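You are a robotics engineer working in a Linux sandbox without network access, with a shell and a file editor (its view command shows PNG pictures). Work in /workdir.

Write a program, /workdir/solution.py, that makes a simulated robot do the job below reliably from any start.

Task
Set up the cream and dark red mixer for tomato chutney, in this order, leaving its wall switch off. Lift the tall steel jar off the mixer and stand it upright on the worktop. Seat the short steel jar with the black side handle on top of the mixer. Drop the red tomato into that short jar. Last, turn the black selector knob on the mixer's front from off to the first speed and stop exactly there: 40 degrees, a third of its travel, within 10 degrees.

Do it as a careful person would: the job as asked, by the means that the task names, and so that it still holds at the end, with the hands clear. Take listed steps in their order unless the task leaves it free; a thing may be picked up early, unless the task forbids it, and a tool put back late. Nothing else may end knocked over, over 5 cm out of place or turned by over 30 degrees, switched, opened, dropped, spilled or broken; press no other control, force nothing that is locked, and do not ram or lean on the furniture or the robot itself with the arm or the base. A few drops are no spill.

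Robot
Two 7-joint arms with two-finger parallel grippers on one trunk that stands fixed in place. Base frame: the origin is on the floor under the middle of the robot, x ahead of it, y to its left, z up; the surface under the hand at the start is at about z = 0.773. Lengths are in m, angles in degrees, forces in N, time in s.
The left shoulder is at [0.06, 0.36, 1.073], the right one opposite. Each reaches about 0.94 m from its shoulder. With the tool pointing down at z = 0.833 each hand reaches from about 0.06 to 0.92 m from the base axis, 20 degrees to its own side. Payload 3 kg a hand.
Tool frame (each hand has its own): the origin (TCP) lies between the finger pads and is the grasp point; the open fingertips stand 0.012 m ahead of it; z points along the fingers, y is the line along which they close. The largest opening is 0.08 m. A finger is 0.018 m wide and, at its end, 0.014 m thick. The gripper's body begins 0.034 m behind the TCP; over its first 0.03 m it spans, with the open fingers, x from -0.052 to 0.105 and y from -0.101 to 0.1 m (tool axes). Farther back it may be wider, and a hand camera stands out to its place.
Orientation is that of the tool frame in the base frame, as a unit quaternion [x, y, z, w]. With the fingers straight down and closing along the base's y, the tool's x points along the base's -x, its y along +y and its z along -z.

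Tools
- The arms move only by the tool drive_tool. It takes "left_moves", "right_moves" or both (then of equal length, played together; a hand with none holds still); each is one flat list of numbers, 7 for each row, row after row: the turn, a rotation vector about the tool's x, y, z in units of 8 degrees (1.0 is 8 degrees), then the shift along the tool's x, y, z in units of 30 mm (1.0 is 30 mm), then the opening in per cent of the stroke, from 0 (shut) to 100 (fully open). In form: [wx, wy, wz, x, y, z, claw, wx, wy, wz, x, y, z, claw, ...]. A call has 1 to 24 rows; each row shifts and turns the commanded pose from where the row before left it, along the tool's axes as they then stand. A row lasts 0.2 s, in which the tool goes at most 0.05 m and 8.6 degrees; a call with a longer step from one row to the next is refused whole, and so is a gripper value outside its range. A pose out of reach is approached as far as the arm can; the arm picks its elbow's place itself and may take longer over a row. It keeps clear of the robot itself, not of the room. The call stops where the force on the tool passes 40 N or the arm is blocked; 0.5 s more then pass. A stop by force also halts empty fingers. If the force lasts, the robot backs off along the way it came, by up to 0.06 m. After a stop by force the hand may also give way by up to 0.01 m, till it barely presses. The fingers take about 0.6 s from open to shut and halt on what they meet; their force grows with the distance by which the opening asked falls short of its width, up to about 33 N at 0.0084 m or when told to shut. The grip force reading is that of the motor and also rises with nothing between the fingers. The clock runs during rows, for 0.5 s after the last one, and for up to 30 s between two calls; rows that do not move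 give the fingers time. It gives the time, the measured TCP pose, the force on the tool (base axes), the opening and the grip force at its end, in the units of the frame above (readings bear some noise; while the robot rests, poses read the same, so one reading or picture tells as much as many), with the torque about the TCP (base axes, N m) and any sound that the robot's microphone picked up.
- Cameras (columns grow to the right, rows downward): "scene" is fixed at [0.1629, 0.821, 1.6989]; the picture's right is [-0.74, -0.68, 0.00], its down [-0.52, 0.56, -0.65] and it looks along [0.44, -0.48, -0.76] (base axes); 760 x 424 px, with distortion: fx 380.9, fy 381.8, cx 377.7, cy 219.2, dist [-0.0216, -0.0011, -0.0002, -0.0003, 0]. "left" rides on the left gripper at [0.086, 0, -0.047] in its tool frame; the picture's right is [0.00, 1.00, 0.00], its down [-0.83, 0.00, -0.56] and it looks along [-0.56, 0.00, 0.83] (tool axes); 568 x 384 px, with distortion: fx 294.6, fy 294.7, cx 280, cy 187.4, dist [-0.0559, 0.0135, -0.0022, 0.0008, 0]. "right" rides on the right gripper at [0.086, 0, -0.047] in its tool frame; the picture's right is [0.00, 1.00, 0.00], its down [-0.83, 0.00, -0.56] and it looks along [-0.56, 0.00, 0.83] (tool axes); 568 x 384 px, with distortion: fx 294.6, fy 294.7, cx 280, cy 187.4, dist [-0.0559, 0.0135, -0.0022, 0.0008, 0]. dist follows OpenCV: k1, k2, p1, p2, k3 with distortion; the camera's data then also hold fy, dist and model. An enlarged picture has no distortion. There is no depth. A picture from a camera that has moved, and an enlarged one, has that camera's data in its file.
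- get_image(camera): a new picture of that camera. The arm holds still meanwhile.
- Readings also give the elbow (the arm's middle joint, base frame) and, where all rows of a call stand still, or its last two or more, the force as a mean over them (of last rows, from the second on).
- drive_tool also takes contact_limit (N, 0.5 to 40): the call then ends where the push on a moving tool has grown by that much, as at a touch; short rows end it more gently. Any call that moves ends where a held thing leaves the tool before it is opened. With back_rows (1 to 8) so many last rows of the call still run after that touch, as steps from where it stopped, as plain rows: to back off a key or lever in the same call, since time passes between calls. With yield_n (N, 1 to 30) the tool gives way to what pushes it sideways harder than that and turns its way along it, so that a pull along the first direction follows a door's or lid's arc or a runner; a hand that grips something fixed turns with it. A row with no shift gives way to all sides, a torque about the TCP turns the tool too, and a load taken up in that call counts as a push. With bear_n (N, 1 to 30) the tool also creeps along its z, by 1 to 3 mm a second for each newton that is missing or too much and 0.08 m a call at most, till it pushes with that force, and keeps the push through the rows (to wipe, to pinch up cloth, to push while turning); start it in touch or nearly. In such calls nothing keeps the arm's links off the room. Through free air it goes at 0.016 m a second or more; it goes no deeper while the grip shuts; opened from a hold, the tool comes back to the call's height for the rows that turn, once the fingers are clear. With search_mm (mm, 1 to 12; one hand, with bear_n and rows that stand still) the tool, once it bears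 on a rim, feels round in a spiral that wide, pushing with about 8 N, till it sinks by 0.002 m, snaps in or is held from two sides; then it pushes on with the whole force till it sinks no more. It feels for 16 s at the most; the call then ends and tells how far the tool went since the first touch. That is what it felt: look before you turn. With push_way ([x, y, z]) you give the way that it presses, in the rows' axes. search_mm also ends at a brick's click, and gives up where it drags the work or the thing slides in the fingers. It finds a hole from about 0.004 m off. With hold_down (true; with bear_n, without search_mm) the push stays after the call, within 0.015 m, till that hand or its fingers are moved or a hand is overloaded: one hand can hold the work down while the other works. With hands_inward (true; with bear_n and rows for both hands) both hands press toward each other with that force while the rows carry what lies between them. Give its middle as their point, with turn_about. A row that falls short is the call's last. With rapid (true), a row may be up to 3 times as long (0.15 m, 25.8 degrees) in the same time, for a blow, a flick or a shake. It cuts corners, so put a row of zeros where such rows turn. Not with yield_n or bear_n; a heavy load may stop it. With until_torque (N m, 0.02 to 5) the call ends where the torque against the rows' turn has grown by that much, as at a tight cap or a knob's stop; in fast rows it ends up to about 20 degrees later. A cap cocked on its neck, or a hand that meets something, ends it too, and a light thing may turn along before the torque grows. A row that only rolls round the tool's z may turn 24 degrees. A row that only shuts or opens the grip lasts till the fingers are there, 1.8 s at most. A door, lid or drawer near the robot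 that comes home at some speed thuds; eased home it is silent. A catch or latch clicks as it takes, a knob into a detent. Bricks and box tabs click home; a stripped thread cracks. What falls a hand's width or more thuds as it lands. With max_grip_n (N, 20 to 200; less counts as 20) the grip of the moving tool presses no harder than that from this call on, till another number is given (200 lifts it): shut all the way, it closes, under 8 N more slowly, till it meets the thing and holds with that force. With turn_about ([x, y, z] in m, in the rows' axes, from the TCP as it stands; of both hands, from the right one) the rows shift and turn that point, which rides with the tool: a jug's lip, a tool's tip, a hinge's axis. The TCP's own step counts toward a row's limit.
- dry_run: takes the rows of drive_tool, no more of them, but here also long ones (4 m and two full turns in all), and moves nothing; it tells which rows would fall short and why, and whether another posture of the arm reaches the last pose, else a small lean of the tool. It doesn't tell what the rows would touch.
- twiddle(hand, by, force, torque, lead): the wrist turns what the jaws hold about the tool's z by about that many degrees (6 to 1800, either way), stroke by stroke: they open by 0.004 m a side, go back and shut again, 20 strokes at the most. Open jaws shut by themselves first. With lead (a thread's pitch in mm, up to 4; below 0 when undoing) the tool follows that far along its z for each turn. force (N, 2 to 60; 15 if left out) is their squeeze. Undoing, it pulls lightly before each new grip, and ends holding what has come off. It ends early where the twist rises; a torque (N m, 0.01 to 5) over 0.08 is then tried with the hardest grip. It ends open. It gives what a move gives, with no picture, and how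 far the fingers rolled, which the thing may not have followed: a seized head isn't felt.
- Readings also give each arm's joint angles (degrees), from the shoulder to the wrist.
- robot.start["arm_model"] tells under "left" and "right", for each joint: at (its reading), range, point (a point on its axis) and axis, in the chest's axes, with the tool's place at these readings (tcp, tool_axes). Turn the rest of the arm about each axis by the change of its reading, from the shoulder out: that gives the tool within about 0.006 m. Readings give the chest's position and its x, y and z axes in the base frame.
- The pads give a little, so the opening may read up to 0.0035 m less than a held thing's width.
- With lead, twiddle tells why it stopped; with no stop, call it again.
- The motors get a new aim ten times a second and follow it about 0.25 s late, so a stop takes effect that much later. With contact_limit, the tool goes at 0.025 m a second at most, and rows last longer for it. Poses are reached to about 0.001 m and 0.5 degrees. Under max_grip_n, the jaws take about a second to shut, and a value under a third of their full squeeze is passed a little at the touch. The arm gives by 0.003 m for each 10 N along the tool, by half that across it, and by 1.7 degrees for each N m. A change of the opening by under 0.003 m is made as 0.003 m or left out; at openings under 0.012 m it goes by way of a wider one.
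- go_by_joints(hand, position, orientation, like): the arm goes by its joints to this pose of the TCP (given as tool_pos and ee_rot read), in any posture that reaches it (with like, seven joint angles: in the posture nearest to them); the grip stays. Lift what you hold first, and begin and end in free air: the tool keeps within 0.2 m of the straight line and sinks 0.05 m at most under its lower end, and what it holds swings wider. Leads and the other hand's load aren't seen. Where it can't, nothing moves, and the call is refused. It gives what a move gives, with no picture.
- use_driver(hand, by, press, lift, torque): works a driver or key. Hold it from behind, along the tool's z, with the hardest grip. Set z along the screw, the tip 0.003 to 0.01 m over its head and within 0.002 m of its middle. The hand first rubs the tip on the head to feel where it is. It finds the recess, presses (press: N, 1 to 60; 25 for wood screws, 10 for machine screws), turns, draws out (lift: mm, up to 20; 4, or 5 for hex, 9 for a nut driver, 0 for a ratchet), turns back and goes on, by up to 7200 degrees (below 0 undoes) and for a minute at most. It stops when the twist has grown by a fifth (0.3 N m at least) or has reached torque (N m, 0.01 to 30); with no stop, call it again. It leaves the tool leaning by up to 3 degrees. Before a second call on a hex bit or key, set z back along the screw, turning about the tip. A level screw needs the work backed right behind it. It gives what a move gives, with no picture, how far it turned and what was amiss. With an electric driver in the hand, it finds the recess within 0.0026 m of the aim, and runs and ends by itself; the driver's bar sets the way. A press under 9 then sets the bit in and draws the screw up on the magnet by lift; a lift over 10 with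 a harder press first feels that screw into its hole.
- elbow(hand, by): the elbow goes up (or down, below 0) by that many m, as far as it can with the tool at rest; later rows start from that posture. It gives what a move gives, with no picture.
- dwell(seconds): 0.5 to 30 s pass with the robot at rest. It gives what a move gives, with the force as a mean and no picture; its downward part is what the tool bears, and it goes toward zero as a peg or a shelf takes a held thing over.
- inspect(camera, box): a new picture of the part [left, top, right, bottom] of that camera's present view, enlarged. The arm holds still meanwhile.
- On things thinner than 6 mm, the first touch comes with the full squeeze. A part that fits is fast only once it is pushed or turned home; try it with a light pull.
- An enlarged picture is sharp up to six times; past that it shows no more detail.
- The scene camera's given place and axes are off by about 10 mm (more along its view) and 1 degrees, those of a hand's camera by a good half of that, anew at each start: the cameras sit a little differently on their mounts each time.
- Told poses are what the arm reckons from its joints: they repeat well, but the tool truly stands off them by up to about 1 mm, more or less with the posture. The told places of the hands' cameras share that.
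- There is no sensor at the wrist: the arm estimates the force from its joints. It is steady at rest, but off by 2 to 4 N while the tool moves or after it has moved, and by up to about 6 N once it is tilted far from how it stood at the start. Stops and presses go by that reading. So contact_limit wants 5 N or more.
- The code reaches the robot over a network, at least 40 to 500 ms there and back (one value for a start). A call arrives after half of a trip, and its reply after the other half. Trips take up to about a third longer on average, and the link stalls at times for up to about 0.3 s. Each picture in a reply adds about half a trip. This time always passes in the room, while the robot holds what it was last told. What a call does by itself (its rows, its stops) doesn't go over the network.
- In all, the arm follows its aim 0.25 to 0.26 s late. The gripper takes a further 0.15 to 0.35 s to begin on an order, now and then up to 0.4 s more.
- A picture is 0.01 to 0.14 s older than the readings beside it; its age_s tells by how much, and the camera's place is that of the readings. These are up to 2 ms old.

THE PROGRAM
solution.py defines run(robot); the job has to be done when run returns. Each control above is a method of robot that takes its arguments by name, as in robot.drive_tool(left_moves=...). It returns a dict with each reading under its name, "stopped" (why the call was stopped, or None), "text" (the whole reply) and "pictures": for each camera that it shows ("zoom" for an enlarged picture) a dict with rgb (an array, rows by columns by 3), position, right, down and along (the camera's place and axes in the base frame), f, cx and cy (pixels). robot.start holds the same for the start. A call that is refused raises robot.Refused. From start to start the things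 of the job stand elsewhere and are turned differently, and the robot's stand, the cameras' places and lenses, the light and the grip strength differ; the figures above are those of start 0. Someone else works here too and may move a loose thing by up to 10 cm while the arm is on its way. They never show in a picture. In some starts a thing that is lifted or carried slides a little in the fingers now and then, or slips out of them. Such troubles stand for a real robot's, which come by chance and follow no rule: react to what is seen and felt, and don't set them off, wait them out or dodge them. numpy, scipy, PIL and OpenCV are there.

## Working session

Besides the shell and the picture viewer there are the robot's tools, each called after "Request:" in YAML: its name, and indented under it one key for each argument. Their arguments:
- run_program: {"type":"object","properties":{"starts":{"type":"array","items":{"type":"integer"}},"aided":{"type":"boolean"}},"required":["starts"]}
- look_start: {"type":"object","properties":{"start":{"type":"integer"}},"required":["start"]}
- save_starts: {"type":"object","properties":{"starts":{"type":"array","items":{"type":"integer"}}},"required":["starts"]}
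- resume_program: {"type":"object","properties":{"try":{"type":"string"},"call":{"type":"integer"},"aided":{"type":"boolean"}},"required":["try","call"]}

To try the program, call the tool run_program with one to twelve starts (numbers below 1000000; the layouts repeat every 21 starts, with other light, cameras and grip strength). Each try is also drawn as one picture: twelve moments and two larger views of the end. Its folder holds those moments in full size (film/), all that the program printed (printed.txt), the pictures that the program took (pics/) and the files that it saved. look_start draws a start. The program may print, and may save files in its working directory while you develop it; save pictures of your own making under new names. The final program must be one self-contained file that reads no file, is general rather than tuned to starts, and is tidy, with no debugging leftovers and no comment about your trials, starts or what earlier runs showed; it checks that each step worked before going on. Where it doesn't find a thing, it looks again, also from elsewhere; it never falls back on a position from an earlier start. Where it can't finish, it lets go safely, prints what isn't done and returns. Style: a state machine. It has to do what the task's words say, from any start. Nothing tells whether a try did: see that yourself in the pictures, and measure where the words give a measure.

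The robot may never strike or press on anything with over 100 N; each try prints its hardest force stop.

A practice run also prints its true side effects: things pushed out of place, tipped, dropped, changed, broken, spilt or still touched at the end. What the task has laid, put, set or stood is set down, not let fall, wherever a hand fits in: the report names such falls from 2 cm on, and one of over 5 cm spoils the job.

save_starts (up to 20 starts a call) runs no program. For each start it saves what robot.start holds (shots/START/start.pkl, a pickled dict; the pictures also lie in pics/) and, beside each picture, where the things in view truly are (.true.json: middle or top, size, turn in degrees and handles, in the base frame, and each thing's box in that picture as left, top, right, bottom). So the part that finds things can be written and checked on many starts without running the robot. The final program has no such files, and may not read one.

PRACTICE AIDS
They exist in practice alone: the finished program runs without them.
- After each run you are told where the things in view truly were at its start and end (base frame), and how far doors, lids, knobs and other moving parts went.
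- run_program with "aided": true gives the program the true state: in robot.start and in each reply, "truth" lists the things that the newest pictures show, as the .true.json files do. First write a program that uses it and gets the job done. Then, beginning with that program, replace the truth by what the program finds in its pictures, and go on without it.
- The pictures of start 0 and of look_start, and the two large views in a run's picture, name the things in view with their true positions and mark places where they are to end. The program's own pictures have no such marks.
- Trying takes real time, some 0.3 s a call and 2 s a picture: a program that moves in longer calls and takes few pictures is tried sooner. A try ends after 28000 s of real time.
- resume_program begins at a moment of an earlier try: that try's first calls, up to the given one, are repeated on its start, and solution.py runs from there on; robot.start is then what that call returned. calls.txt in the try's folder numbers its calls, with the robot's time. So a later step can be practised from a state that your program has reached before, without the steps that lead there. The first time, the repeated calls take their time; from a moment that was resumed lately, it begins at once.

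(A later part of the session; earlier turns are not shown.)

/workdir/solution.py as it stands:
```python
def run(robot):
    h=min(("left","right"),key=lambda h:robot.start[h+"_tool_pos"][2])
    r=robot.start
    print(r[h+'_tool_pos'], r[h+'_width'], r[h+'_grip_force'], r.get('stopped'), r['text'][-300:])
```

View /workdir/runs/120_start511/film.png

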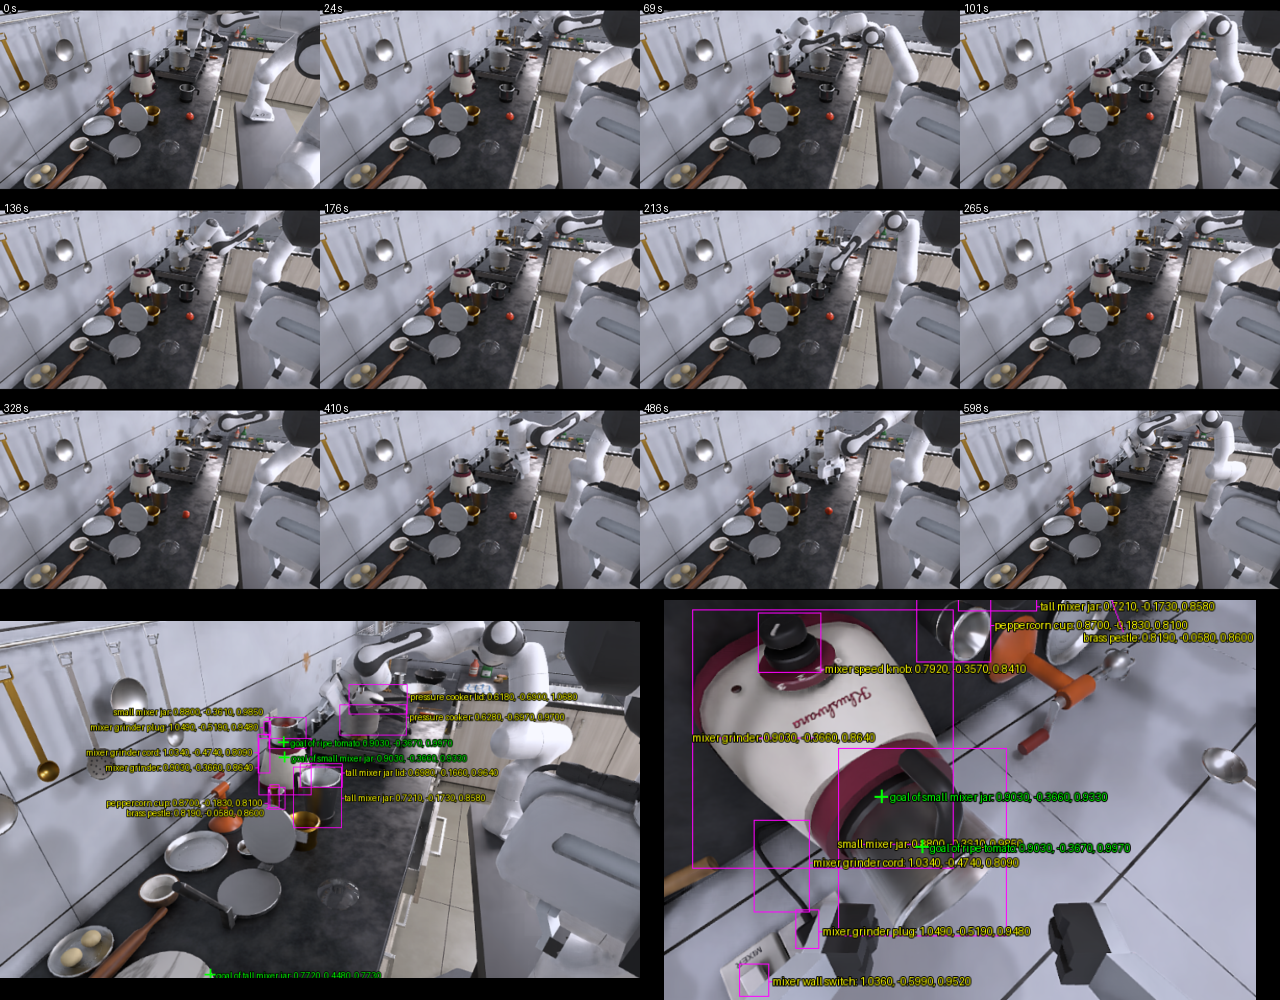

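```bash
cd /workdir; cp /tmp/final_v8.py solution.py; for d in runs/*; do n=$(grep -c "Setback in \(take\|drop\)_tomato: \(a move\|the load\|a careful\)" $d/printed.txt 2>/dev/null); [ "${n:-0}" -gt 0 ] && echo -n "$(basename $d):$n "; done; echo
```

```text
031_start0:1 031_start3:1 031_start7:2 031_start8:2 031_start9:1 033_start11:1 033_start17:1 047_start45:1 047_start46:1 047_start49:1 047_start54:1 048_start46:1 051_start83:1 051_start88:3 056_start210:1 058_start221:1 058_start224:1 063_start423:1 063_start430:1 070_start453:1 071_start442:1 071_start443:1 071_start447:1 080_start448:2 091_start465:1 100_start477:1 102_start485:2 106_start496:1 106_start498:1 120_start511:3 
```

Request:
run_program:
  starts: [515,516,517,518,519,520,521,522,523,524]

```text
start 515: the program ran to its end; ended at 336 s after 155 calls; force stops 0; side effects: none; picture: runs/123_start515/film.png
truly, at the start (base frame, m): tall mixer jar middle [0.908, -0.376, 1.012], turned 2.0 degrees; main worktop top [0.653, 0.414, 0.767], turned 2.0 degrees; small mixer jar middle [0.539, -0.416, 0.82], turned 129.0 degrees; mixer jar seat top [0.884, -0.377, 0.927], turned 2.0 degrees; ripe tomato middle [0.386, -0.273, 0.785], turned 144.0 degrees; mixer speed knob middle [0.772, -0.382, 0.835], turned to 0.0 degrees (shut 0.0, open 120.0); puri press lid middle [0.683, 0.088, 0.891], turned to 110.0 degrees (shut 0.0, open 110.0); kadhi ladle middle [0.99, 0.067, 1.242], turned -88.0 degrees
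truly, at the end (base frame, m): tall mixer jar middle [0.537, -0.177, 0.852], turned -19.0 degrees; main worktop top [0.653, 0.414, 0.767], turned 2.0 degrees; small mixer jar middle [0.865, -0.392, 0.98], turned -145.0 degrees; mixer jar seat top [0.884, -0.377, 0.927], turned 2.0 degrees; mixer speed knob middle [0.772, -0.382, 0.835], turned to 39.9 degrees (shut 0.0, open 120.0); mixer grinder middle [0.884, -0.377, 0.858], turned -88.0 degrees; mixer grinder plug middle [1.047, -0.511, 0.942], turned -88.0 degrees; tall mixer jar lid middle [0.514, -0.169, 0.958], turned -19.0 degrees; peppercorn cup middle [0.828, -0.199, 0.805], turned 8.0 degrees; pressure cooker lid middle [0.641, -0.733, 1.062], turned 152.0 degrees; mixer wall switch middle [1.044, -0.591, 0.946], turned to -11.0 degrees (shut -11.0, open 11.0); pressure cooker middle [0.652, -0.739, 0.964], turned 152.0 degrees; brass pestle middle [0.762, -0.082, 0.854], turned 2.0 degrees; mixer grinder cord middle [1.027, -0.468, 0.803]
truly, parts that move: mixer speed knob turns from 0 (shut) to 120 (open) degrees: 0 at the start, 0 to 39.9 on the way, 39.9 at the end; puri press lid turns from 0 (shut) to 110 (open) degrees: 110 at the start, 110 to 110 on the way, 110 at the end; mixer wall switch turns from -11 (shut) to 11 (open) degrees: -11 at the start, -11 to -11 on the way, -11 at the end; coconut scraper crank turns from 0 (shut) to 360 (open) degrees: -0.4 at the start, -0.4 to -0.4 on the way, -0.4 at the end; top ladle drawer slides from 0 (shut) to 430 (open) mm: 76 at the start, 76 to 76 on the way, 76 at the end; mixer coupler turns from 0 (shut) to 360 (open) degrees: 0 at the start, 0 to 0 on the way, 0 at the end; large burner knob turns from 0 (shut) to 160 (open) degrees: 0 at the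 start, 0 to 0 on the way, 0 at the end

start 516: the program ran to its end; ended at 429 s after 184 calls; force stops 0; side effects: none; picture: runs/123_start516/film.png
truly, at the start (base frame, m): tall mixer jar middle [0.919, -0.123, 1.022], turned 4.0 degrees; main worktop top [0.644, 0.661, 0.777], turned 4.0 degrees; small mixer jar middle [0.517, 0.0, 0.829], turned -146.0 degrees; mixer jar seat top [0.894, -0.125, 0.937], turned 4.0 degrees; ripe tomato middle [0.472, -0.138, 0.795], turned 94.0 degrees; mixer speed knob middle [0.783, -0.132, 0.845], turned to 0.0 degrees (shut 0.0, open 120.0); puri press lid middle [0.682, 0.335, 0.901], turned to 110.0 degrees (shut 0.0, open 110.0); tall mixer jar lid middle [0.894, -0.125, 1.128], turned 4.0 degrees; pressure cooker lid middle [0.66, -0.487, 1.072], turned 154.0 degrees; kadhi ladle middle [0.99, 0.322, 1.251], turned -86.0 degrees; pressure cooker middle [0.671, -0.492, 0.974], turned 154.0 degrees; brass pestle middle [0.766, 0.168, 0.864], turned 4.0 degrees; brass mortar middle [0.654, 0.191, 0.82], turned 4.0 degrees; peeled chikoo middle [0.768, 0.304, 0.8], turned 1.0 degrees; puri press lever middle [0.666, 0.637, 0.953], turned to 120.0 degrees (shut 0.0, open 120.0)
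truly, at the end (base frame, m): tall mixer jar middle [0.452, 0.183, 0.862], turned 43.0 degrees; main worktop top [0.644, 0.661, 0.777], turned 4.0 degrees; small mixer jar middle [0.871, -0.132, 0.989], turned -168.0 degrees; mixer jar seat top [0.894, -0.125, 0.937], turned 4.0 degrees; mixer speed knob middle [0.783, -0.132, 0.845], turned to 40.4 degrees (shut 0.0, open 120.0); mixer grinder middle [0.894, -0.125, 0.868], turned -86.0 degrees; peppercorn cup middle [0.834, 0.052, 0.815], turned 9.0 degrees; mixer grinder plug middle [1.061, -0.255, 0.952], turned -86.0 degrees; pressure cooker lid middle [0.66, -0.487, 1.072], turned 154.0 degrees; brass pestle middle [0.766, 0.168, 0.864], turned 4.0 degrees; mixer wall switch middle [1.06, -0.335, 0.956], turned to -11.0 degrees (shut -11.0, open 11.0); pressure cooker middle [0.671, -0.492, 0.974], turned 154.0 degrees; mixer grinder cord middle [1.04, -0.212, 0.813]; brass mortar middle [0.654, 0.191, 0.82], turned 4.0 degrees
truly, parts that move: mixer speed knob turns from 0 (shut) to 120 (open) degrees: 0 at the start, 0 to 40.5 on the way, 40.4 at the end; puri press lid turns from 0 (shut) to 110 (open) degrees: 110 at the start, 110 to 110 on the way, 110 at the end; puri press lever turns from 0 (shut) to 120 (open) degrees: 120 at the start, 120 to 120 on the way, 120 at the end; mixer wall switch turns from -11 (shut) to 11 (open) degrees: -11 at the start, -11 to -11 on the way, -11 at the end; coconut scraper crank turns from 0 (shut) to 360 (open) degrees: -0.4 at the start, -0.4 to -0.4 on the way, -0.4 at the end; mixer coupler turns from 0 (shut) to 360 (open) degrees: -0 at the start, -0 to -0 on the way, -0 at the end; top ladle drawer slides from 0 (shut) to 430 (open) mm: 0 at the start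, 0 to 0 on the way, 0 at the end; middle ladle drawer slides from 0 (shut) to 430 (open) mm: 0 at the start, 0 to 0 on the way, 0 at the end
Setback in take_short_jar: the short jar is no longer where it was

start 517: the program ran to its end; ended at 580 s after 364 calls; force stops 0; side effects: none; picture: runs/123_start517/film.png
truly, at the start (base frame, m): tall mixer jar middle [0.833, -0.376, 1.029], turned -1.0 degrees; main worktop top [0.628, 0.429, 0.783], turned -1.0 degrees; small mixer jar middle [0.512, -0.166, 0.836], turned 175.0 degrees; ripe tomato middle [0.439, -0.302, 0.801], turned 110.0 degrees; mixer speed knob middle [0.697, -0.373, 0.851], turned to 0.0 degrees (shut 0.0, open 120.0); puri press lid middle [0.637, 0.102, 0.907], turned to 110.0 degrees (shut 0.0, open 110.0); tall mixer jar lid middle [0.808, -0.375, 1.135], turned -1.0 degrees; pressure cooker lid middle [0.543, -0.715, 1.079], turned 149.0 degrees
truly, at the end (base frame, m): tall mixer jar middle [0.426, -0.493, 0.869], turned -20.0 degrees; main worktop top [0.628, 0.429, 0.783], turned -1.0 degrees; small mixer jar middle [0.783, -0.374, 0.996], turned 175.0 degrees; mixer jar seat top [0.808, -0.375, 0.943], turned -1.0 degrees; ripe tomato middle [0.801, -0.355, 0.998], turned 59.0 degrees; mixer speed knob middle [0.697, -0.373, 0.851], turned to 0.0 degrees (shut 0.0, open 120.0); tall mixer jar lid middle [0.403, -0.484, 0.975], turned -20.0 degrees
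truly, parts that move: mixer speed knob turns from 0 (shut) to 120 (open) degrees: 0 at the start, 0 to 0 on the way, 0 at the end; puri press lid turns from 0 (shut) to 110 (open) degrees: 110 at the start, 110 to 110 on the way, 110 at the end; mixer wall switch turns from -11 (shut) to 11 (open) degrees: -11 at the start, -11 to -11 on the way, -11 at the end; coconut scraper crank turns from 0 (shut) to 360 (open) degrees: -0.4 at the start, -0.4 to -0.4 on the way, -0.4 at the end; mixer coupler turns from 0 (shut) to 360 (open) degrees: 0 at the start, 0 to 0 on the way, 0 at the end
Setback in turn_knob: there is no room for a grip
Setback in turn_knob: there is no room for a grip
Setback in turn_knob: there is no room for a grip
Setback in turn_knob: there is no room for a grip
Setback in turn_knob: there is no room for a grip
Setback in turn_knob: there is no room for a grip
Setback in turn_knob: there is no room for a grip
Setback in turn_knob: there is no room for a grip
Setback in turn_knob: there is no room for a grip
Setback in turn_knob: there is no room for a grip
Setback in turn_knob: there is no room for a grip
Setback in turn_knob: there is no room for a grip
Setback in turn_knob: there is no room for a grip
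Setback in turn_knob: there is no room for a grip
Not done: turn the knob to the first speed

start 518: the program ran to its end; ended at 359 s after 156 calls; force stops 0; side effects: none; picture: runs/123_start518/film.png
truly, at the start (base frame, m): tall mixer jar middle [0.831, -0.166, 1.015], turned -4.0 degrees; main worktop top [0.668, 0.649, 0.769], turned -4.0 degrees; small mixer jar middle [0.552, -0.055, 0.822], turned 85.0 degrees; mixer jar seat top [0.806, -0.165, 0.929], turned -4.0 degrees; ripe tomato middle [0.391, 0.169, 0.787], turned 42.0 degrees; mixer speed knob middle [0.695, -0.156, 0.837], turned to 0.0 degrees (shut 0.0, open 120.0); pressure cooker lid middle [0.524, -0.49, 1.065], turned 146.0 degrees; tall mixer jar lid middle [0.806, -0.165, 1.121], turned -4.0 degrees; pressure cooker middle [0.534, -0.497, 0.967], turned 146.0 degrees; puri press lid middle [0.661, 0.321, 0.893], turned to 110.0 degrees (shut 0.0, open 110.0)
truly, at the end (base frame, m): tall mixer jar middle [0.394, 0.018, 0.855], turned 30.0 degrees; main worktop top [0.668, 0.649, 0.769], turned -4.0 degrees; small mixer jar middle [0.799, -0.142, 0.982], turned 108.0 degrees; mixer jar seat top [0.806, -0.165, 0.929], turned -4.0 degrees; ripe tomato middle [0.822, -0.158, 0.982], turned -50.0 degrees; mixer speed knob middle [0.695, -0.156, 0.837], turned to 40.2 degrees (shut 0.0, open 120.0); mixer grinder middle [0.806, -0.165, 0.86], turned -94.0 degrees; peppercorn cup middle [0.771, 0.019, 0.807], turned 1.0 degrees; mixer grinder plug middle [0.953, -0.316, 0.944], turned -94.0 degrees; tall mixer jar lid middle [0.373, 0.006, 0.961], turned 30.0 degrees; pressure cooker lid middle [0.524, -0.49, 1.065], turned 146.0 degrees; brass pestle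 middle [0.72, 0.143, 0.857], turned -4.0 degrees; mixer wall switch middle [0.941, -0.396, 0.949], turned to -11.0 degrees (shut -11.0, open 11.0); pressure cooker middle [0.534, -0.497, 0.967], turned 146.0 degrees; mixer grinder cord middle [0.938, -0.271, 0.805]; brass mortar middle [0.612, 0.181, 0.812], turned -4.0 degrees
truly, parts that move: mixer speed knob turns from 0 (shut) to 120 (open) degrees: 0 at the start, 0 to 40.2 on the way, 40.2 at the end; puri press lid turns from 0 (shut) to 110 (open) degrees: 110 at the start, 110 to 110 on the way, 110 at the end; mixer wall switch turns from -11 (shut) to 11 (open) degrees: -11 at the start, -11 to -11 on the way, -11 at the end; coconut scraper crank turns from 0 (shut) to 360 (open) degrees: -0.4 at the start, -0.4 to -0.4 on the way, -0.4 at the end; mixer coupler turns from 0 (shut) to 360 (open) degrees: -0 at the start, -0 to -0 on the way, -0 at the end

start 519: the program ran to its end; ended at 346 s after 156 calls; force stops 0; side effects: none; picture: runs/123_start519/film.png
truly, at the start (base frame, m): tall mixer jar middle [0.898, 0.043, 1.029], turned 2.0 degrees; main worktop top [0.647, 0.835, 0.784], turned 2.0 degrees; small mixer jar middle [0.608, 0.148, 0.837], turned 96.0 degrees; mixer jar seat top [0.874, 0.042, 0.944], turned 2.0 degrees; ripe tomato middle [0.507, 0.368, 0.802], turned -99.0 degrees; mixer speed knob middle [0.762, 0.039, 0.852], turned to 0.0 degrees (shut 0.0, open 120.0); pressure cooker lid middle [0.629, -0.313, 1.08], turned 152.0 degrees; tall mixer jar lid middle [0.874, 0.042, 1.136], turned 2.0 degrees; pressure cooker middle [0.639, -0.318, 0.981], turned 152.0 degrees; puri press lid middle [0.675, 0.509, 0.908], turned to 110.0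 degrees (shut 0.0, open 110.0); brass mortar middle [0.643, 0.365, 0.827], turned 2.0 degrees; small mixer jar lid middle [0.457, 0.529, 0.805], turned 2.0 degrees
truly, at the end (base frame, m): tall mixer jar middle [0.48, -0.099, 0.869], turned -10.0 degrees; main worktop top [0.647, 0.835, 0.784], turned 2.0 degrees; small mixer jar middle [0.898, 0.047, 0.997], turned 16.0 degrees; mixer speed knob middle [0.762, 0.038, 0.852], turned to 39.7 degrees (shut 0.0, open 120.0); mixer grinder middle [0.874, 0.042, 0.875], turned -88.0 degrees; tall mixer jar lid middle [0.456, -0.094, 0.976], turned -10.0 degrees; peppercorn cup middle [0.819, 0.221, 0.822], turned 7.0 degrees; mixer grinder plug middle [1.036, -0.093, 0.959], turned -88.0 degrees; pressure cooker lid middle [0.629, -0.313, 1.08], turned 152.0 degrees; brass pestle middle [0.754, 0.338, 0.872], turned 2.0 degrees; mixer wall switch middle [1.033, -0.173, 0.964], turned to -11.0 degrees (shut -11.0, open 11.0); pressure cooker middle [0.639, -0.318, 0.981], turned 152.0 degrees; mixer grinder cord middle [1.016, -0.049, 0.82]; brass mortar middle [0.643, 0.365, 0.827], turned 2.0 degrees
truly, parts that move: mixer speed knob turns from 0 (shut) to 120 (open) degrees: 0 at the start, 0 to 39.7 on the way, 39.7 at the end; puri press lid turns from 0 (shut) to 110 (open) degrees: 110 at the start, 110 to 110 on the way, 110 at the end; large burner knob turns from 0 (shut) to 160 (open) degrees: 0 at the start, 0 to 0 on the way, 0 at the end; mixer wall switch turns from -11 (shut) to 11 (open) degrees: -11 at the start, -11 to -11 on the way, -11 at the end; coconut scraper crank turns from 0 (shut) to 360 (open) degrees: -0.4 at the start, -0.4 to -0.4 on the way, -0.4 at the end; top ladle drawer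 slides from 0 (shut) to 430 (open) mm: 0 at the start, 0 to 0 on the way, 0 at the end; mixer coupler turns from 0 (shut) to 360 (open) degrees: 0 at the start, 0 to 0 on the way, 0 at the end

start 520: the program ran to its end; ended at 360 s after 154 calls; force stops 0; side effects: none; picture: runs/123_start520/film.png
truly, at the start (base frame, m): tall mixer jar middle [0.894, -0.362, 1.013], turned -1.0 degrees; main worktop top [0.685, 0.442, 0.767], turned -1.0 degrees; small mixer jar middle [0.639, -0.24, 0.82], turned -2.0 degrees; ripe tomato middle [0.425, -0.309, 0.785], turned 117.0 degrees; mixer speed knob middle [0.758, -0.36, 0.835], turned to 0.0 degrees (shut 0.0, open 120.0); tall mixer jar lid middle [0.87, -0.362, 1.119], turned -1.0 degrees; pressure cooker lid middle [0.607, -0.703, 1.063], turned 149.0 degrees; small mixer jar lid middle [0.479, 0.146, 0.788], turned -1.0 degrees; pressure cooker middle [0.617, -0.71, 0.965], turned 149.0 degrees
truly, at the end (base frame, m): tall mixer jar middle [0.486, -0.479, 0.853], turned -16.0 degrees; main worktop top [0.685, 0.442, 0.767], turned -1.0 degrees; small mixer jar middle [0.89, -0.35, 0.98], turned 32.0 degrees; ripe tomato middle [0.874, -0.381, 0.987], turned 55.0 degrees; mixer speed knob middle [0.758, -0.36, 0.835], turned to 40.3 degrees (shut 0.0, open 120.0); mixer grinder middle [0.87, -0.362, 0.858], turned -91.0 degrees; tall mixer jar lid middle [0.463, -0.472, 0.959], turned -16.0 degrees; peppercorn cup middle [0.824, -0.181, 0.805], turned 4.0 degrees; mixer grinder plug middle [1.025, -0.505, 0.942], turned -91.0 degrees; pressure cooker lid middle [0.607, -0.703, 1.063], turned 149.0 degrees; mixer wall switch middle [1.018, -0.585, 0.947], turned to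 -11.0 degrees (shut -11.0, open 11.0); brass pestle middle [0.766, -0.06, 0.855], turned -1.0 degrees; pressure cooker middle [0.617, -0.71, 0.965], turned 149.0 degrees; mixer grinder cord middle [1.008, -0.461, 0.803]; brass mortar middle [0.656, -0.028, 0.81], turned -1.0 degrees
truly, parts that move: mixer speed knob turns from 0 (shut) to 120 (open) degrees: 0 at the start, 0 to 40.3 on the way, 40.3 at the end; mixer wall switch turns from -11 (shut) to 11 (open) degrees: -11 at the start, -11 to -11 on the way, -11 at the end; coconut scraper crank turns from 0 (shut) to 360 (open) degrees: -0.4 at the start, -0.4 to -0.4 on the way, -0.4 at the end; large burner knob turns from 0 (shut) to 160 (open) degrees: 0 at the start, 0 to 0 on the way, 0 at the end; top ladle drawer slides from 0 (shut) to 430 (open) mm: 0 at the start, 0 to 0 on the way, 0 at the end; mixer coupler turns from 0 (shut) to 360 (open) degrees: 0 at the start, 0 to 0 on the way, 0 at the end; puri press lid turns from 0 (shut) to 110 (open) degrees: 110 at the start, 110 to 110 on the way, 110 at the end; middle ladle drawer slides from 0 (shut) to 430 (open) mm: 0 at the start, 0 to 0 on the way, 0 at the end

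start 521: the program ran to its end; ended at 417 s after 181 calls; force stops 0; side effects: none; picture: runs/123_start521/film.png
truly, at the start (base frame, m): tall mixer jar middle [0.873, -0.059, 1.029], turned 7.0 degrees; main worktop top [0.559, 0.711, 0.784], turned 7.0 degrees; small mixer jar middle [0.439, 0.075, 0.837], turned -15.0 degrees; mixer jar seat top [0.849, -0.062, 0.944], turned 7.0 degrees; ripe tomato middle [0.496, -0.208, 0.802], turned 49.0 degrees; mixer speed knob middle [0.738, -0.074, 0.852], turned to 0.0 degrees (shut 0.0, open 120.0); tall mixer jar lid middle [0.849, -0.062, 1.136], turned 7.0 degrees; puri press lid middle [0.614, 0.387, 0.908], turned to 110.0 degrees (shut 0.0, open 110.0); pressure cooker lid middle [0.633, -0.435, 1.08], turned 157.0 degrees; pressure cooker middle [0.644, -0.44, 0.981], turned 157.0 degrees; brass mortar middle [0.593, 0.241, 0.827], turned 7.0 degrees; brass pestle middle [0.706, 0.224, 0.872], turned 7.0 degrees; mixer grinder middle [0.849, -0.062, 0.875], turned -83.0 degrees
truly, at the end (base frame, m): tall mixer jar middle [0.349, 0.218, 0.869], turned 50.0 degrees; main worktop top [0.559, 0.711, 0.784], turned 7.0 degrees; small mixer jar middle [0.873, -0.055, 0.997], turned 16.0 degrees; mixer jar seat top [0.849, -0.062, 0.944], turned 7.0 degrees; ripe tomato middle [0.846, -0.048, 0.998], turned -5.0 degrees; mixer speed knob middle [0.738, -0.074, 0.852], turned to 40.1 degrees (shut 0.0, open 120.0); mixer grinder middle [0.849, -0.062, 0.875], turned -83.0 degrees; peppercorn cup middle [0.78, 0.112, 0.822], turned 12.0 degrees; mixer grinder plug middle [1.022, -0.183, 0.959], turned -83.0 degrees; pressure cooker lid middle [0.633, -0.435, 1.08], turned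 157.0 degrees; brass pestle middle [0.706, 0.224, 0.872], turned 7.0 degrees; mixer wall switch middle [1.025, -0.263, 0.963], turned to -11.0 degrees (shut -11.0, open 11.0); pressure cooker middle [0.644, -0.44, 0.981], turned 157.0 degrees; mixer grinder cord middle [0.999, -0.141, 0.82]; brass mortar middle [0.593, 0.241, 0.827], turned 7.0 degrees
truly, parts that move: mixer speed knob turns from 0 (shut) to 120 (open) degrees: 0 at the start, 0 to 40.1 on the way, 40.1 at the end; puri press lid turns from 0 (shut) to 110 (open) degrees: 110 at the start, 110 to 110 on the way, 110 at the end; mixer wall switch turns from -11 (shut) to 11 (open) degrees: -11 at the start, -11 to -11 on the way, -11 at the end; coconut scraper crank turns from 0 (shut) to 360 (open) degrees: -0.4 at the start, -0.4 to -0.4 on the way, -0.4 at the end; mixer coupler turns from 0 (shut) to 360 (open) degrees: 0 at the start, 0 to 0 on the way, 0 at the end; top ladle drawer slides from 0 (shut) to 430 (open) mm: 0 at the start, 0 to 0 on the way, 0 at the end
Setback in take_short_jar: the short jar is no longer where it was

start 522: the program ran to its end; ended at 325 s after 156 calls; force stops 0; side effects: none; picture: runs/123_start522/film.png
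truly, at the start (base frame, m): tall mixer jar middle [0.873, -0.141, 1.028], turned -1.0 degrees; main worktop top [0.666, 0.663, 0.783], turned -1.0 degrees; small mixer jar middle [0.634, -0.101, 0.835], turned 63.0 degrees; mixer jar seat top [0.849, -0.141, 0.943], turned -1.0 degrees; ripe tomato middle [0.432, 0.193, 0.801], turned -68.0 degrees; mixer speed knob middle [0.737, -0.138, 0.851], turned to 0.0 degrees (shut 0.0, open 120.0); tall mixer jar lid middle [0.849, -0.141, 1.134], turned -1.0 degrees; pressure cooker lid middle [0.584, -0.482, 1.078], turned 149.0 degrees; puri press lid middle [0.676, 0.336, 0.907], turned to 110.0 degrees (shut 0.0, open 110.0)
truly, at the end (base frame, m): tall mixer jar middle [0.414, 0.059, 0.868], turned 19.0 degrees; main worktop top [0.666, 0.663, 0.783], turned -1.0 degrees; small mixer jar middle [0.851, -0.117, 0.995], turned 85.0 degrees; mixer jar seat top [0.849, -0.141, 0.943], turned -1.0 degrees; ripe tomato middle [0.868, -0.141, 0.996], turned -142.0 degrees; mixer speed knob middle [0.737, -0.138, 0.851], turned to 40.0 degrees (shut 0.0, open 120.0); mixer grinder middle [0.849, -0.141, 0.874], turned -91.0 degrees; peppercorn cup middle [0.804, 0.04, 0.821], turned 4.0 degrees; mixer grinder plug middle [1.004, -0.284, 0.958], turned -91.0 degrees; pressure cooker lid middle [0.584, -0.482, 1.078], turned 149.0 degrees; tall mixer jar lid middle [0.391, 0.051, 0.974], turned 19.0 degrees; brass pestle middle [0.745, 0.161, 0.87], turned -1.0 degrees; mixer wall switch middle [0.996, -0.364, 0.962], turned to -11.0 degrees (shut -11.0, open 11.0); pressure cooker middle [0.595, -0.488, 0.98], turned 149.0 degrees; mixer grinder cord middle [0.986, -0.24, 0.819]; brass mortar middle [0.636, 0.194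, 0.826], turned -1.0 degrees
truly, parts that move: mixer speed knob turns from 0 (shut) to 120 (open) degrees: 0 at the start, 0 to 40 on the way, 40 at the end; puri press lid turns from 0 (shut) to 110 (open) degrees: 110 at the start, 110 to 110 on the way, 110 at the end; mixer wall switch turns from -11 (shut) to 11 (open) degrees: -11 at the start, -11 to -11 on the way, -11 at the end; coconut scraper crank turns from 0 (shut) to 360 (open) degrees: -0.4 at the start, -0.4 to -0.4 on the way, -0.4 at the end; top ladle drawer slides from 0 (shut) to 430 (open) mm: 62 at the start, 62 to 62 on the way, 62 at the end; mixer coupler turns from 0 (shut) to 360 (open) degrees: 0 at the start, 0 to 0 on the way, 0 at the end

start 523: the program ran to its end; ended at 361 s after 155 calls; force stops 0; side effects: none; picture: runs/123_start523/film.png
truly, at the start (base frame, m): tall mixer jar middle [0.842, -0.204, 1.023], turned -2.0 degrees; main worktop top [0.651, 0.604, 0.778], turned -2.0 degrees; small mixer jar middle [0.539, -0.037, 0.83], turned -5.0 degrees; mixer jar seat top [0.818, -0.203, 0.937], turned -2.0 degrees; ripe tomato middle [0.319, 0.116, 0.796], turned 108.0 degrees; mixer speed knob middle [0.707, -0.199, 0.845], turned to 0.0 degrees (shut 0.0, open 120.0); tall mixer jar lid middle [0.818, -0.203, 1.129], turned -2.0 degrees; pressure cooker lid middle [0.547, -0.539, 1.073], turned 148.0 degrees; puri press lid middle [0.655, 0.276, 0.901], turned to 110.0 degrees (shut 0.0, open 110.0); pressure cooker middle [0.558, -0.545, 0.975], turned 148.0 degrees; brass mortar middle [0.612, 0.135, 0.82], turned -2.0 degrees; brass pestle middle [0.72, 0.101, 0.865], turned -2.0 degrees; kadhi ladle middle [0.959, 0.231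, 1.252], turned -92.0 degrees; small mixer jar lid middle [0.439, 0.313, 0.798], turned -2.0 degrees
truly, at the end (base frame, m): tall mixer jar middle [0.455, -0.291, 0.863], turned -3.0 degrees; main worktop top [0.651, 0.604, 0.778], turned -2.0 degrees; small mixer jar middle [0.841, -0.195, 0.99], turned 20.0 degrees; mixer jar seat top [0.818, -0.203, 0.937], turned -2.0 degrees; mixer speed knob middle [0.707, -0.199, 0.845], turned to 39.9 degrees (shut 0.0, open 120.0); mixer grinder middle [0.818, -0.203, 0.868], turned -92.0 degrees; tall mixer jar lid middle [0.43, -0.29, 0.969], turned -3.0 degrees; peppercorn cup middle [0.776, -0.021, 0.815], turned 3.0 degrees; mixer grinder plug middle [0.97, -0.35, 0.952], turned -92.0 degrees; pressure cooker lid middle [0.547, -0.539, 1.073], turned 148.0 degrees; mixer wall switch middle [0.961, -0.429, 0.957], turned to -11.0 degrees (shut -11.0, open 11.0); brass pestle middle [0.72, 0.101, 0.865], turned -2.0 degrees; pressure cooker middle [0.558, -0.545, 0.975], turned 148.0 degrees; mixer grinder cord middle [0.953, -0.305, 0.813]; brass mortar middle [0.612, 0.135, 0.82], turned -2.0 degrees
truly, parts that move: mixer speed knob turns from 0 (shut) to 120 (open) degrees: 0 at the start, 0 to 39.9 on the way, 39.9 at the end; puri press lid turns from 0 (shut) to 110 (open) degrees: 110 at the start, 110 to 110 on the way, 110 at the end; mixer wall switch turns from -11 (shut) to 11 (open) degrees: -11 at the start, -11 to -11 on the way, -11 at the end; coconut scraper crank turns from 0 (shut) to 360 (open) degrees: -0.4 at the start, -0.4 to -0.4 on the way, -0.4 at the end; mixer coupler turns from 0 (shut) to 360 (open) degrees: 0 at the start, 0 to 0 on the way, 0 at the end; top ladle drawer slides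 from 0 (shut) to 430 (open) mm: 0 at the start, 0 to 0 on the way, 0 at the end; right pot cupboard door turns from 0 (shut) to 105 (open) degrees: 0 at the start, 0 to 0 on the way, 0 at the end

start 524: the program ran to its end; ended at 340 s after 157 calls; force stops 0; side effects: none; picture: runs/123_start524/film.png
truly, at the start (base frame, m): tall mixer jar middle [0.86, -0.006, 1.028], turned 5.0 degrees; main worktop top [0.568, 0.772, 0.783], turned 5.0 degrees; small mixer jar middle [0.506, -0.073, 0.836], turned -150.0 degrees; ripe tomato middle [0.59, 0.175, 0.801], turned -38.0 degrees; mixer speed knob middle [0.725, -0.018, 0.851], turned to 0.0 degrees (shut 0.0, open 120.0); pressure cooker lid middle [0.61, -0.375, 1.079], turned 155.0 degrees; pressure cooker middle [0.621, -0.38, 0.98], turned 155.0 degrees; tall mixer jar lid middle [0.836, -0.008, 1.135], turned 5.0 degrees; puri press lid middle [0.613, 0.447, 0.907], turned to 110.0 degrees (shut 0.0, open 110.0); brass mortar middle [0.588, 0.302, 0.826], turned 5.0 degrees; brass pestle middle [0.701, 0.281, 0.871], turned 5.0 degrees; peeled chikoo middle [0.7, 0.418, 0.807], turned 2.0 degrees; small mixer jar lid middle [0.394, 0.456, 0.804], turned 5.0 degrees
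truly, at the end (base frame, m): tall mixer jar middle [0.366, 0.286, 0.868], turned 46.0 degrees; main worktop top [0.568, 0.772, 0.783], turned 5.0 degrees; small mixer jar middle [0.837, -0.031, 0.996], turned -91.0 degrees; ripe tomato middle [0.859, -0.002, 1.0], turned -25.0 degrees; mixer speed knob middle [0.725, -0.018, 0.851], turned to 40.8 degrees (shut 0.0, open 120.0); mixer grinder middle [0.836, -0.008, 0.874], turned -85.0 degrees; peppercorn cup middle [0.772, 0.167, 0.821], turned 10.0 degrees; mixer grinder plug middle [1.005, -0.134, 0.958], turned -85.0 degrees; pressure cooker lid middle [0.61, -0.375, 1.079], turned 155.0 degrees; brass pestle middle [0.701, 0.281, 0.871], turned 5.0 degrees; mixer wall switch middle [1.006, -0.214, 0.963], turned to -11.0 degrees (shut -11.0, open 11.0); pressure cooker middle [0.621, -0.38, 0.98], turned 155.0 degrees; mixer grinder cord middle [0.983, -0.092, 0.819]; brass mortar middle [0.588, 0.302, 0.826], turned 5.0 degrees
truly, parts that move: mixer speed knob turns from 0 (shut) to 120 (open) degrees: 0 at the start, 0 to 41.1 on the way, 40.8 at the end; puri press lid turns from 0 (shut) to 110 (open) degrees: 110 at the start, 110 to 110 on the way, 110 at the end; mixer wall switch turns from -11 (shut) to 11 (open) degrees: -11 at the start, -11 to -11 on the way, -11 at the end; coconut scraper crank turns from 0 (shut) to 360 (open) degrees: -0.4 at the start, -0.4 to -0.4 on the way, -0.4 at the end; mixer coupler turns from 0 (shut) to 360 (open) degrees: -0 at the start, -0 to -0 on the way, -0 at the end
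```

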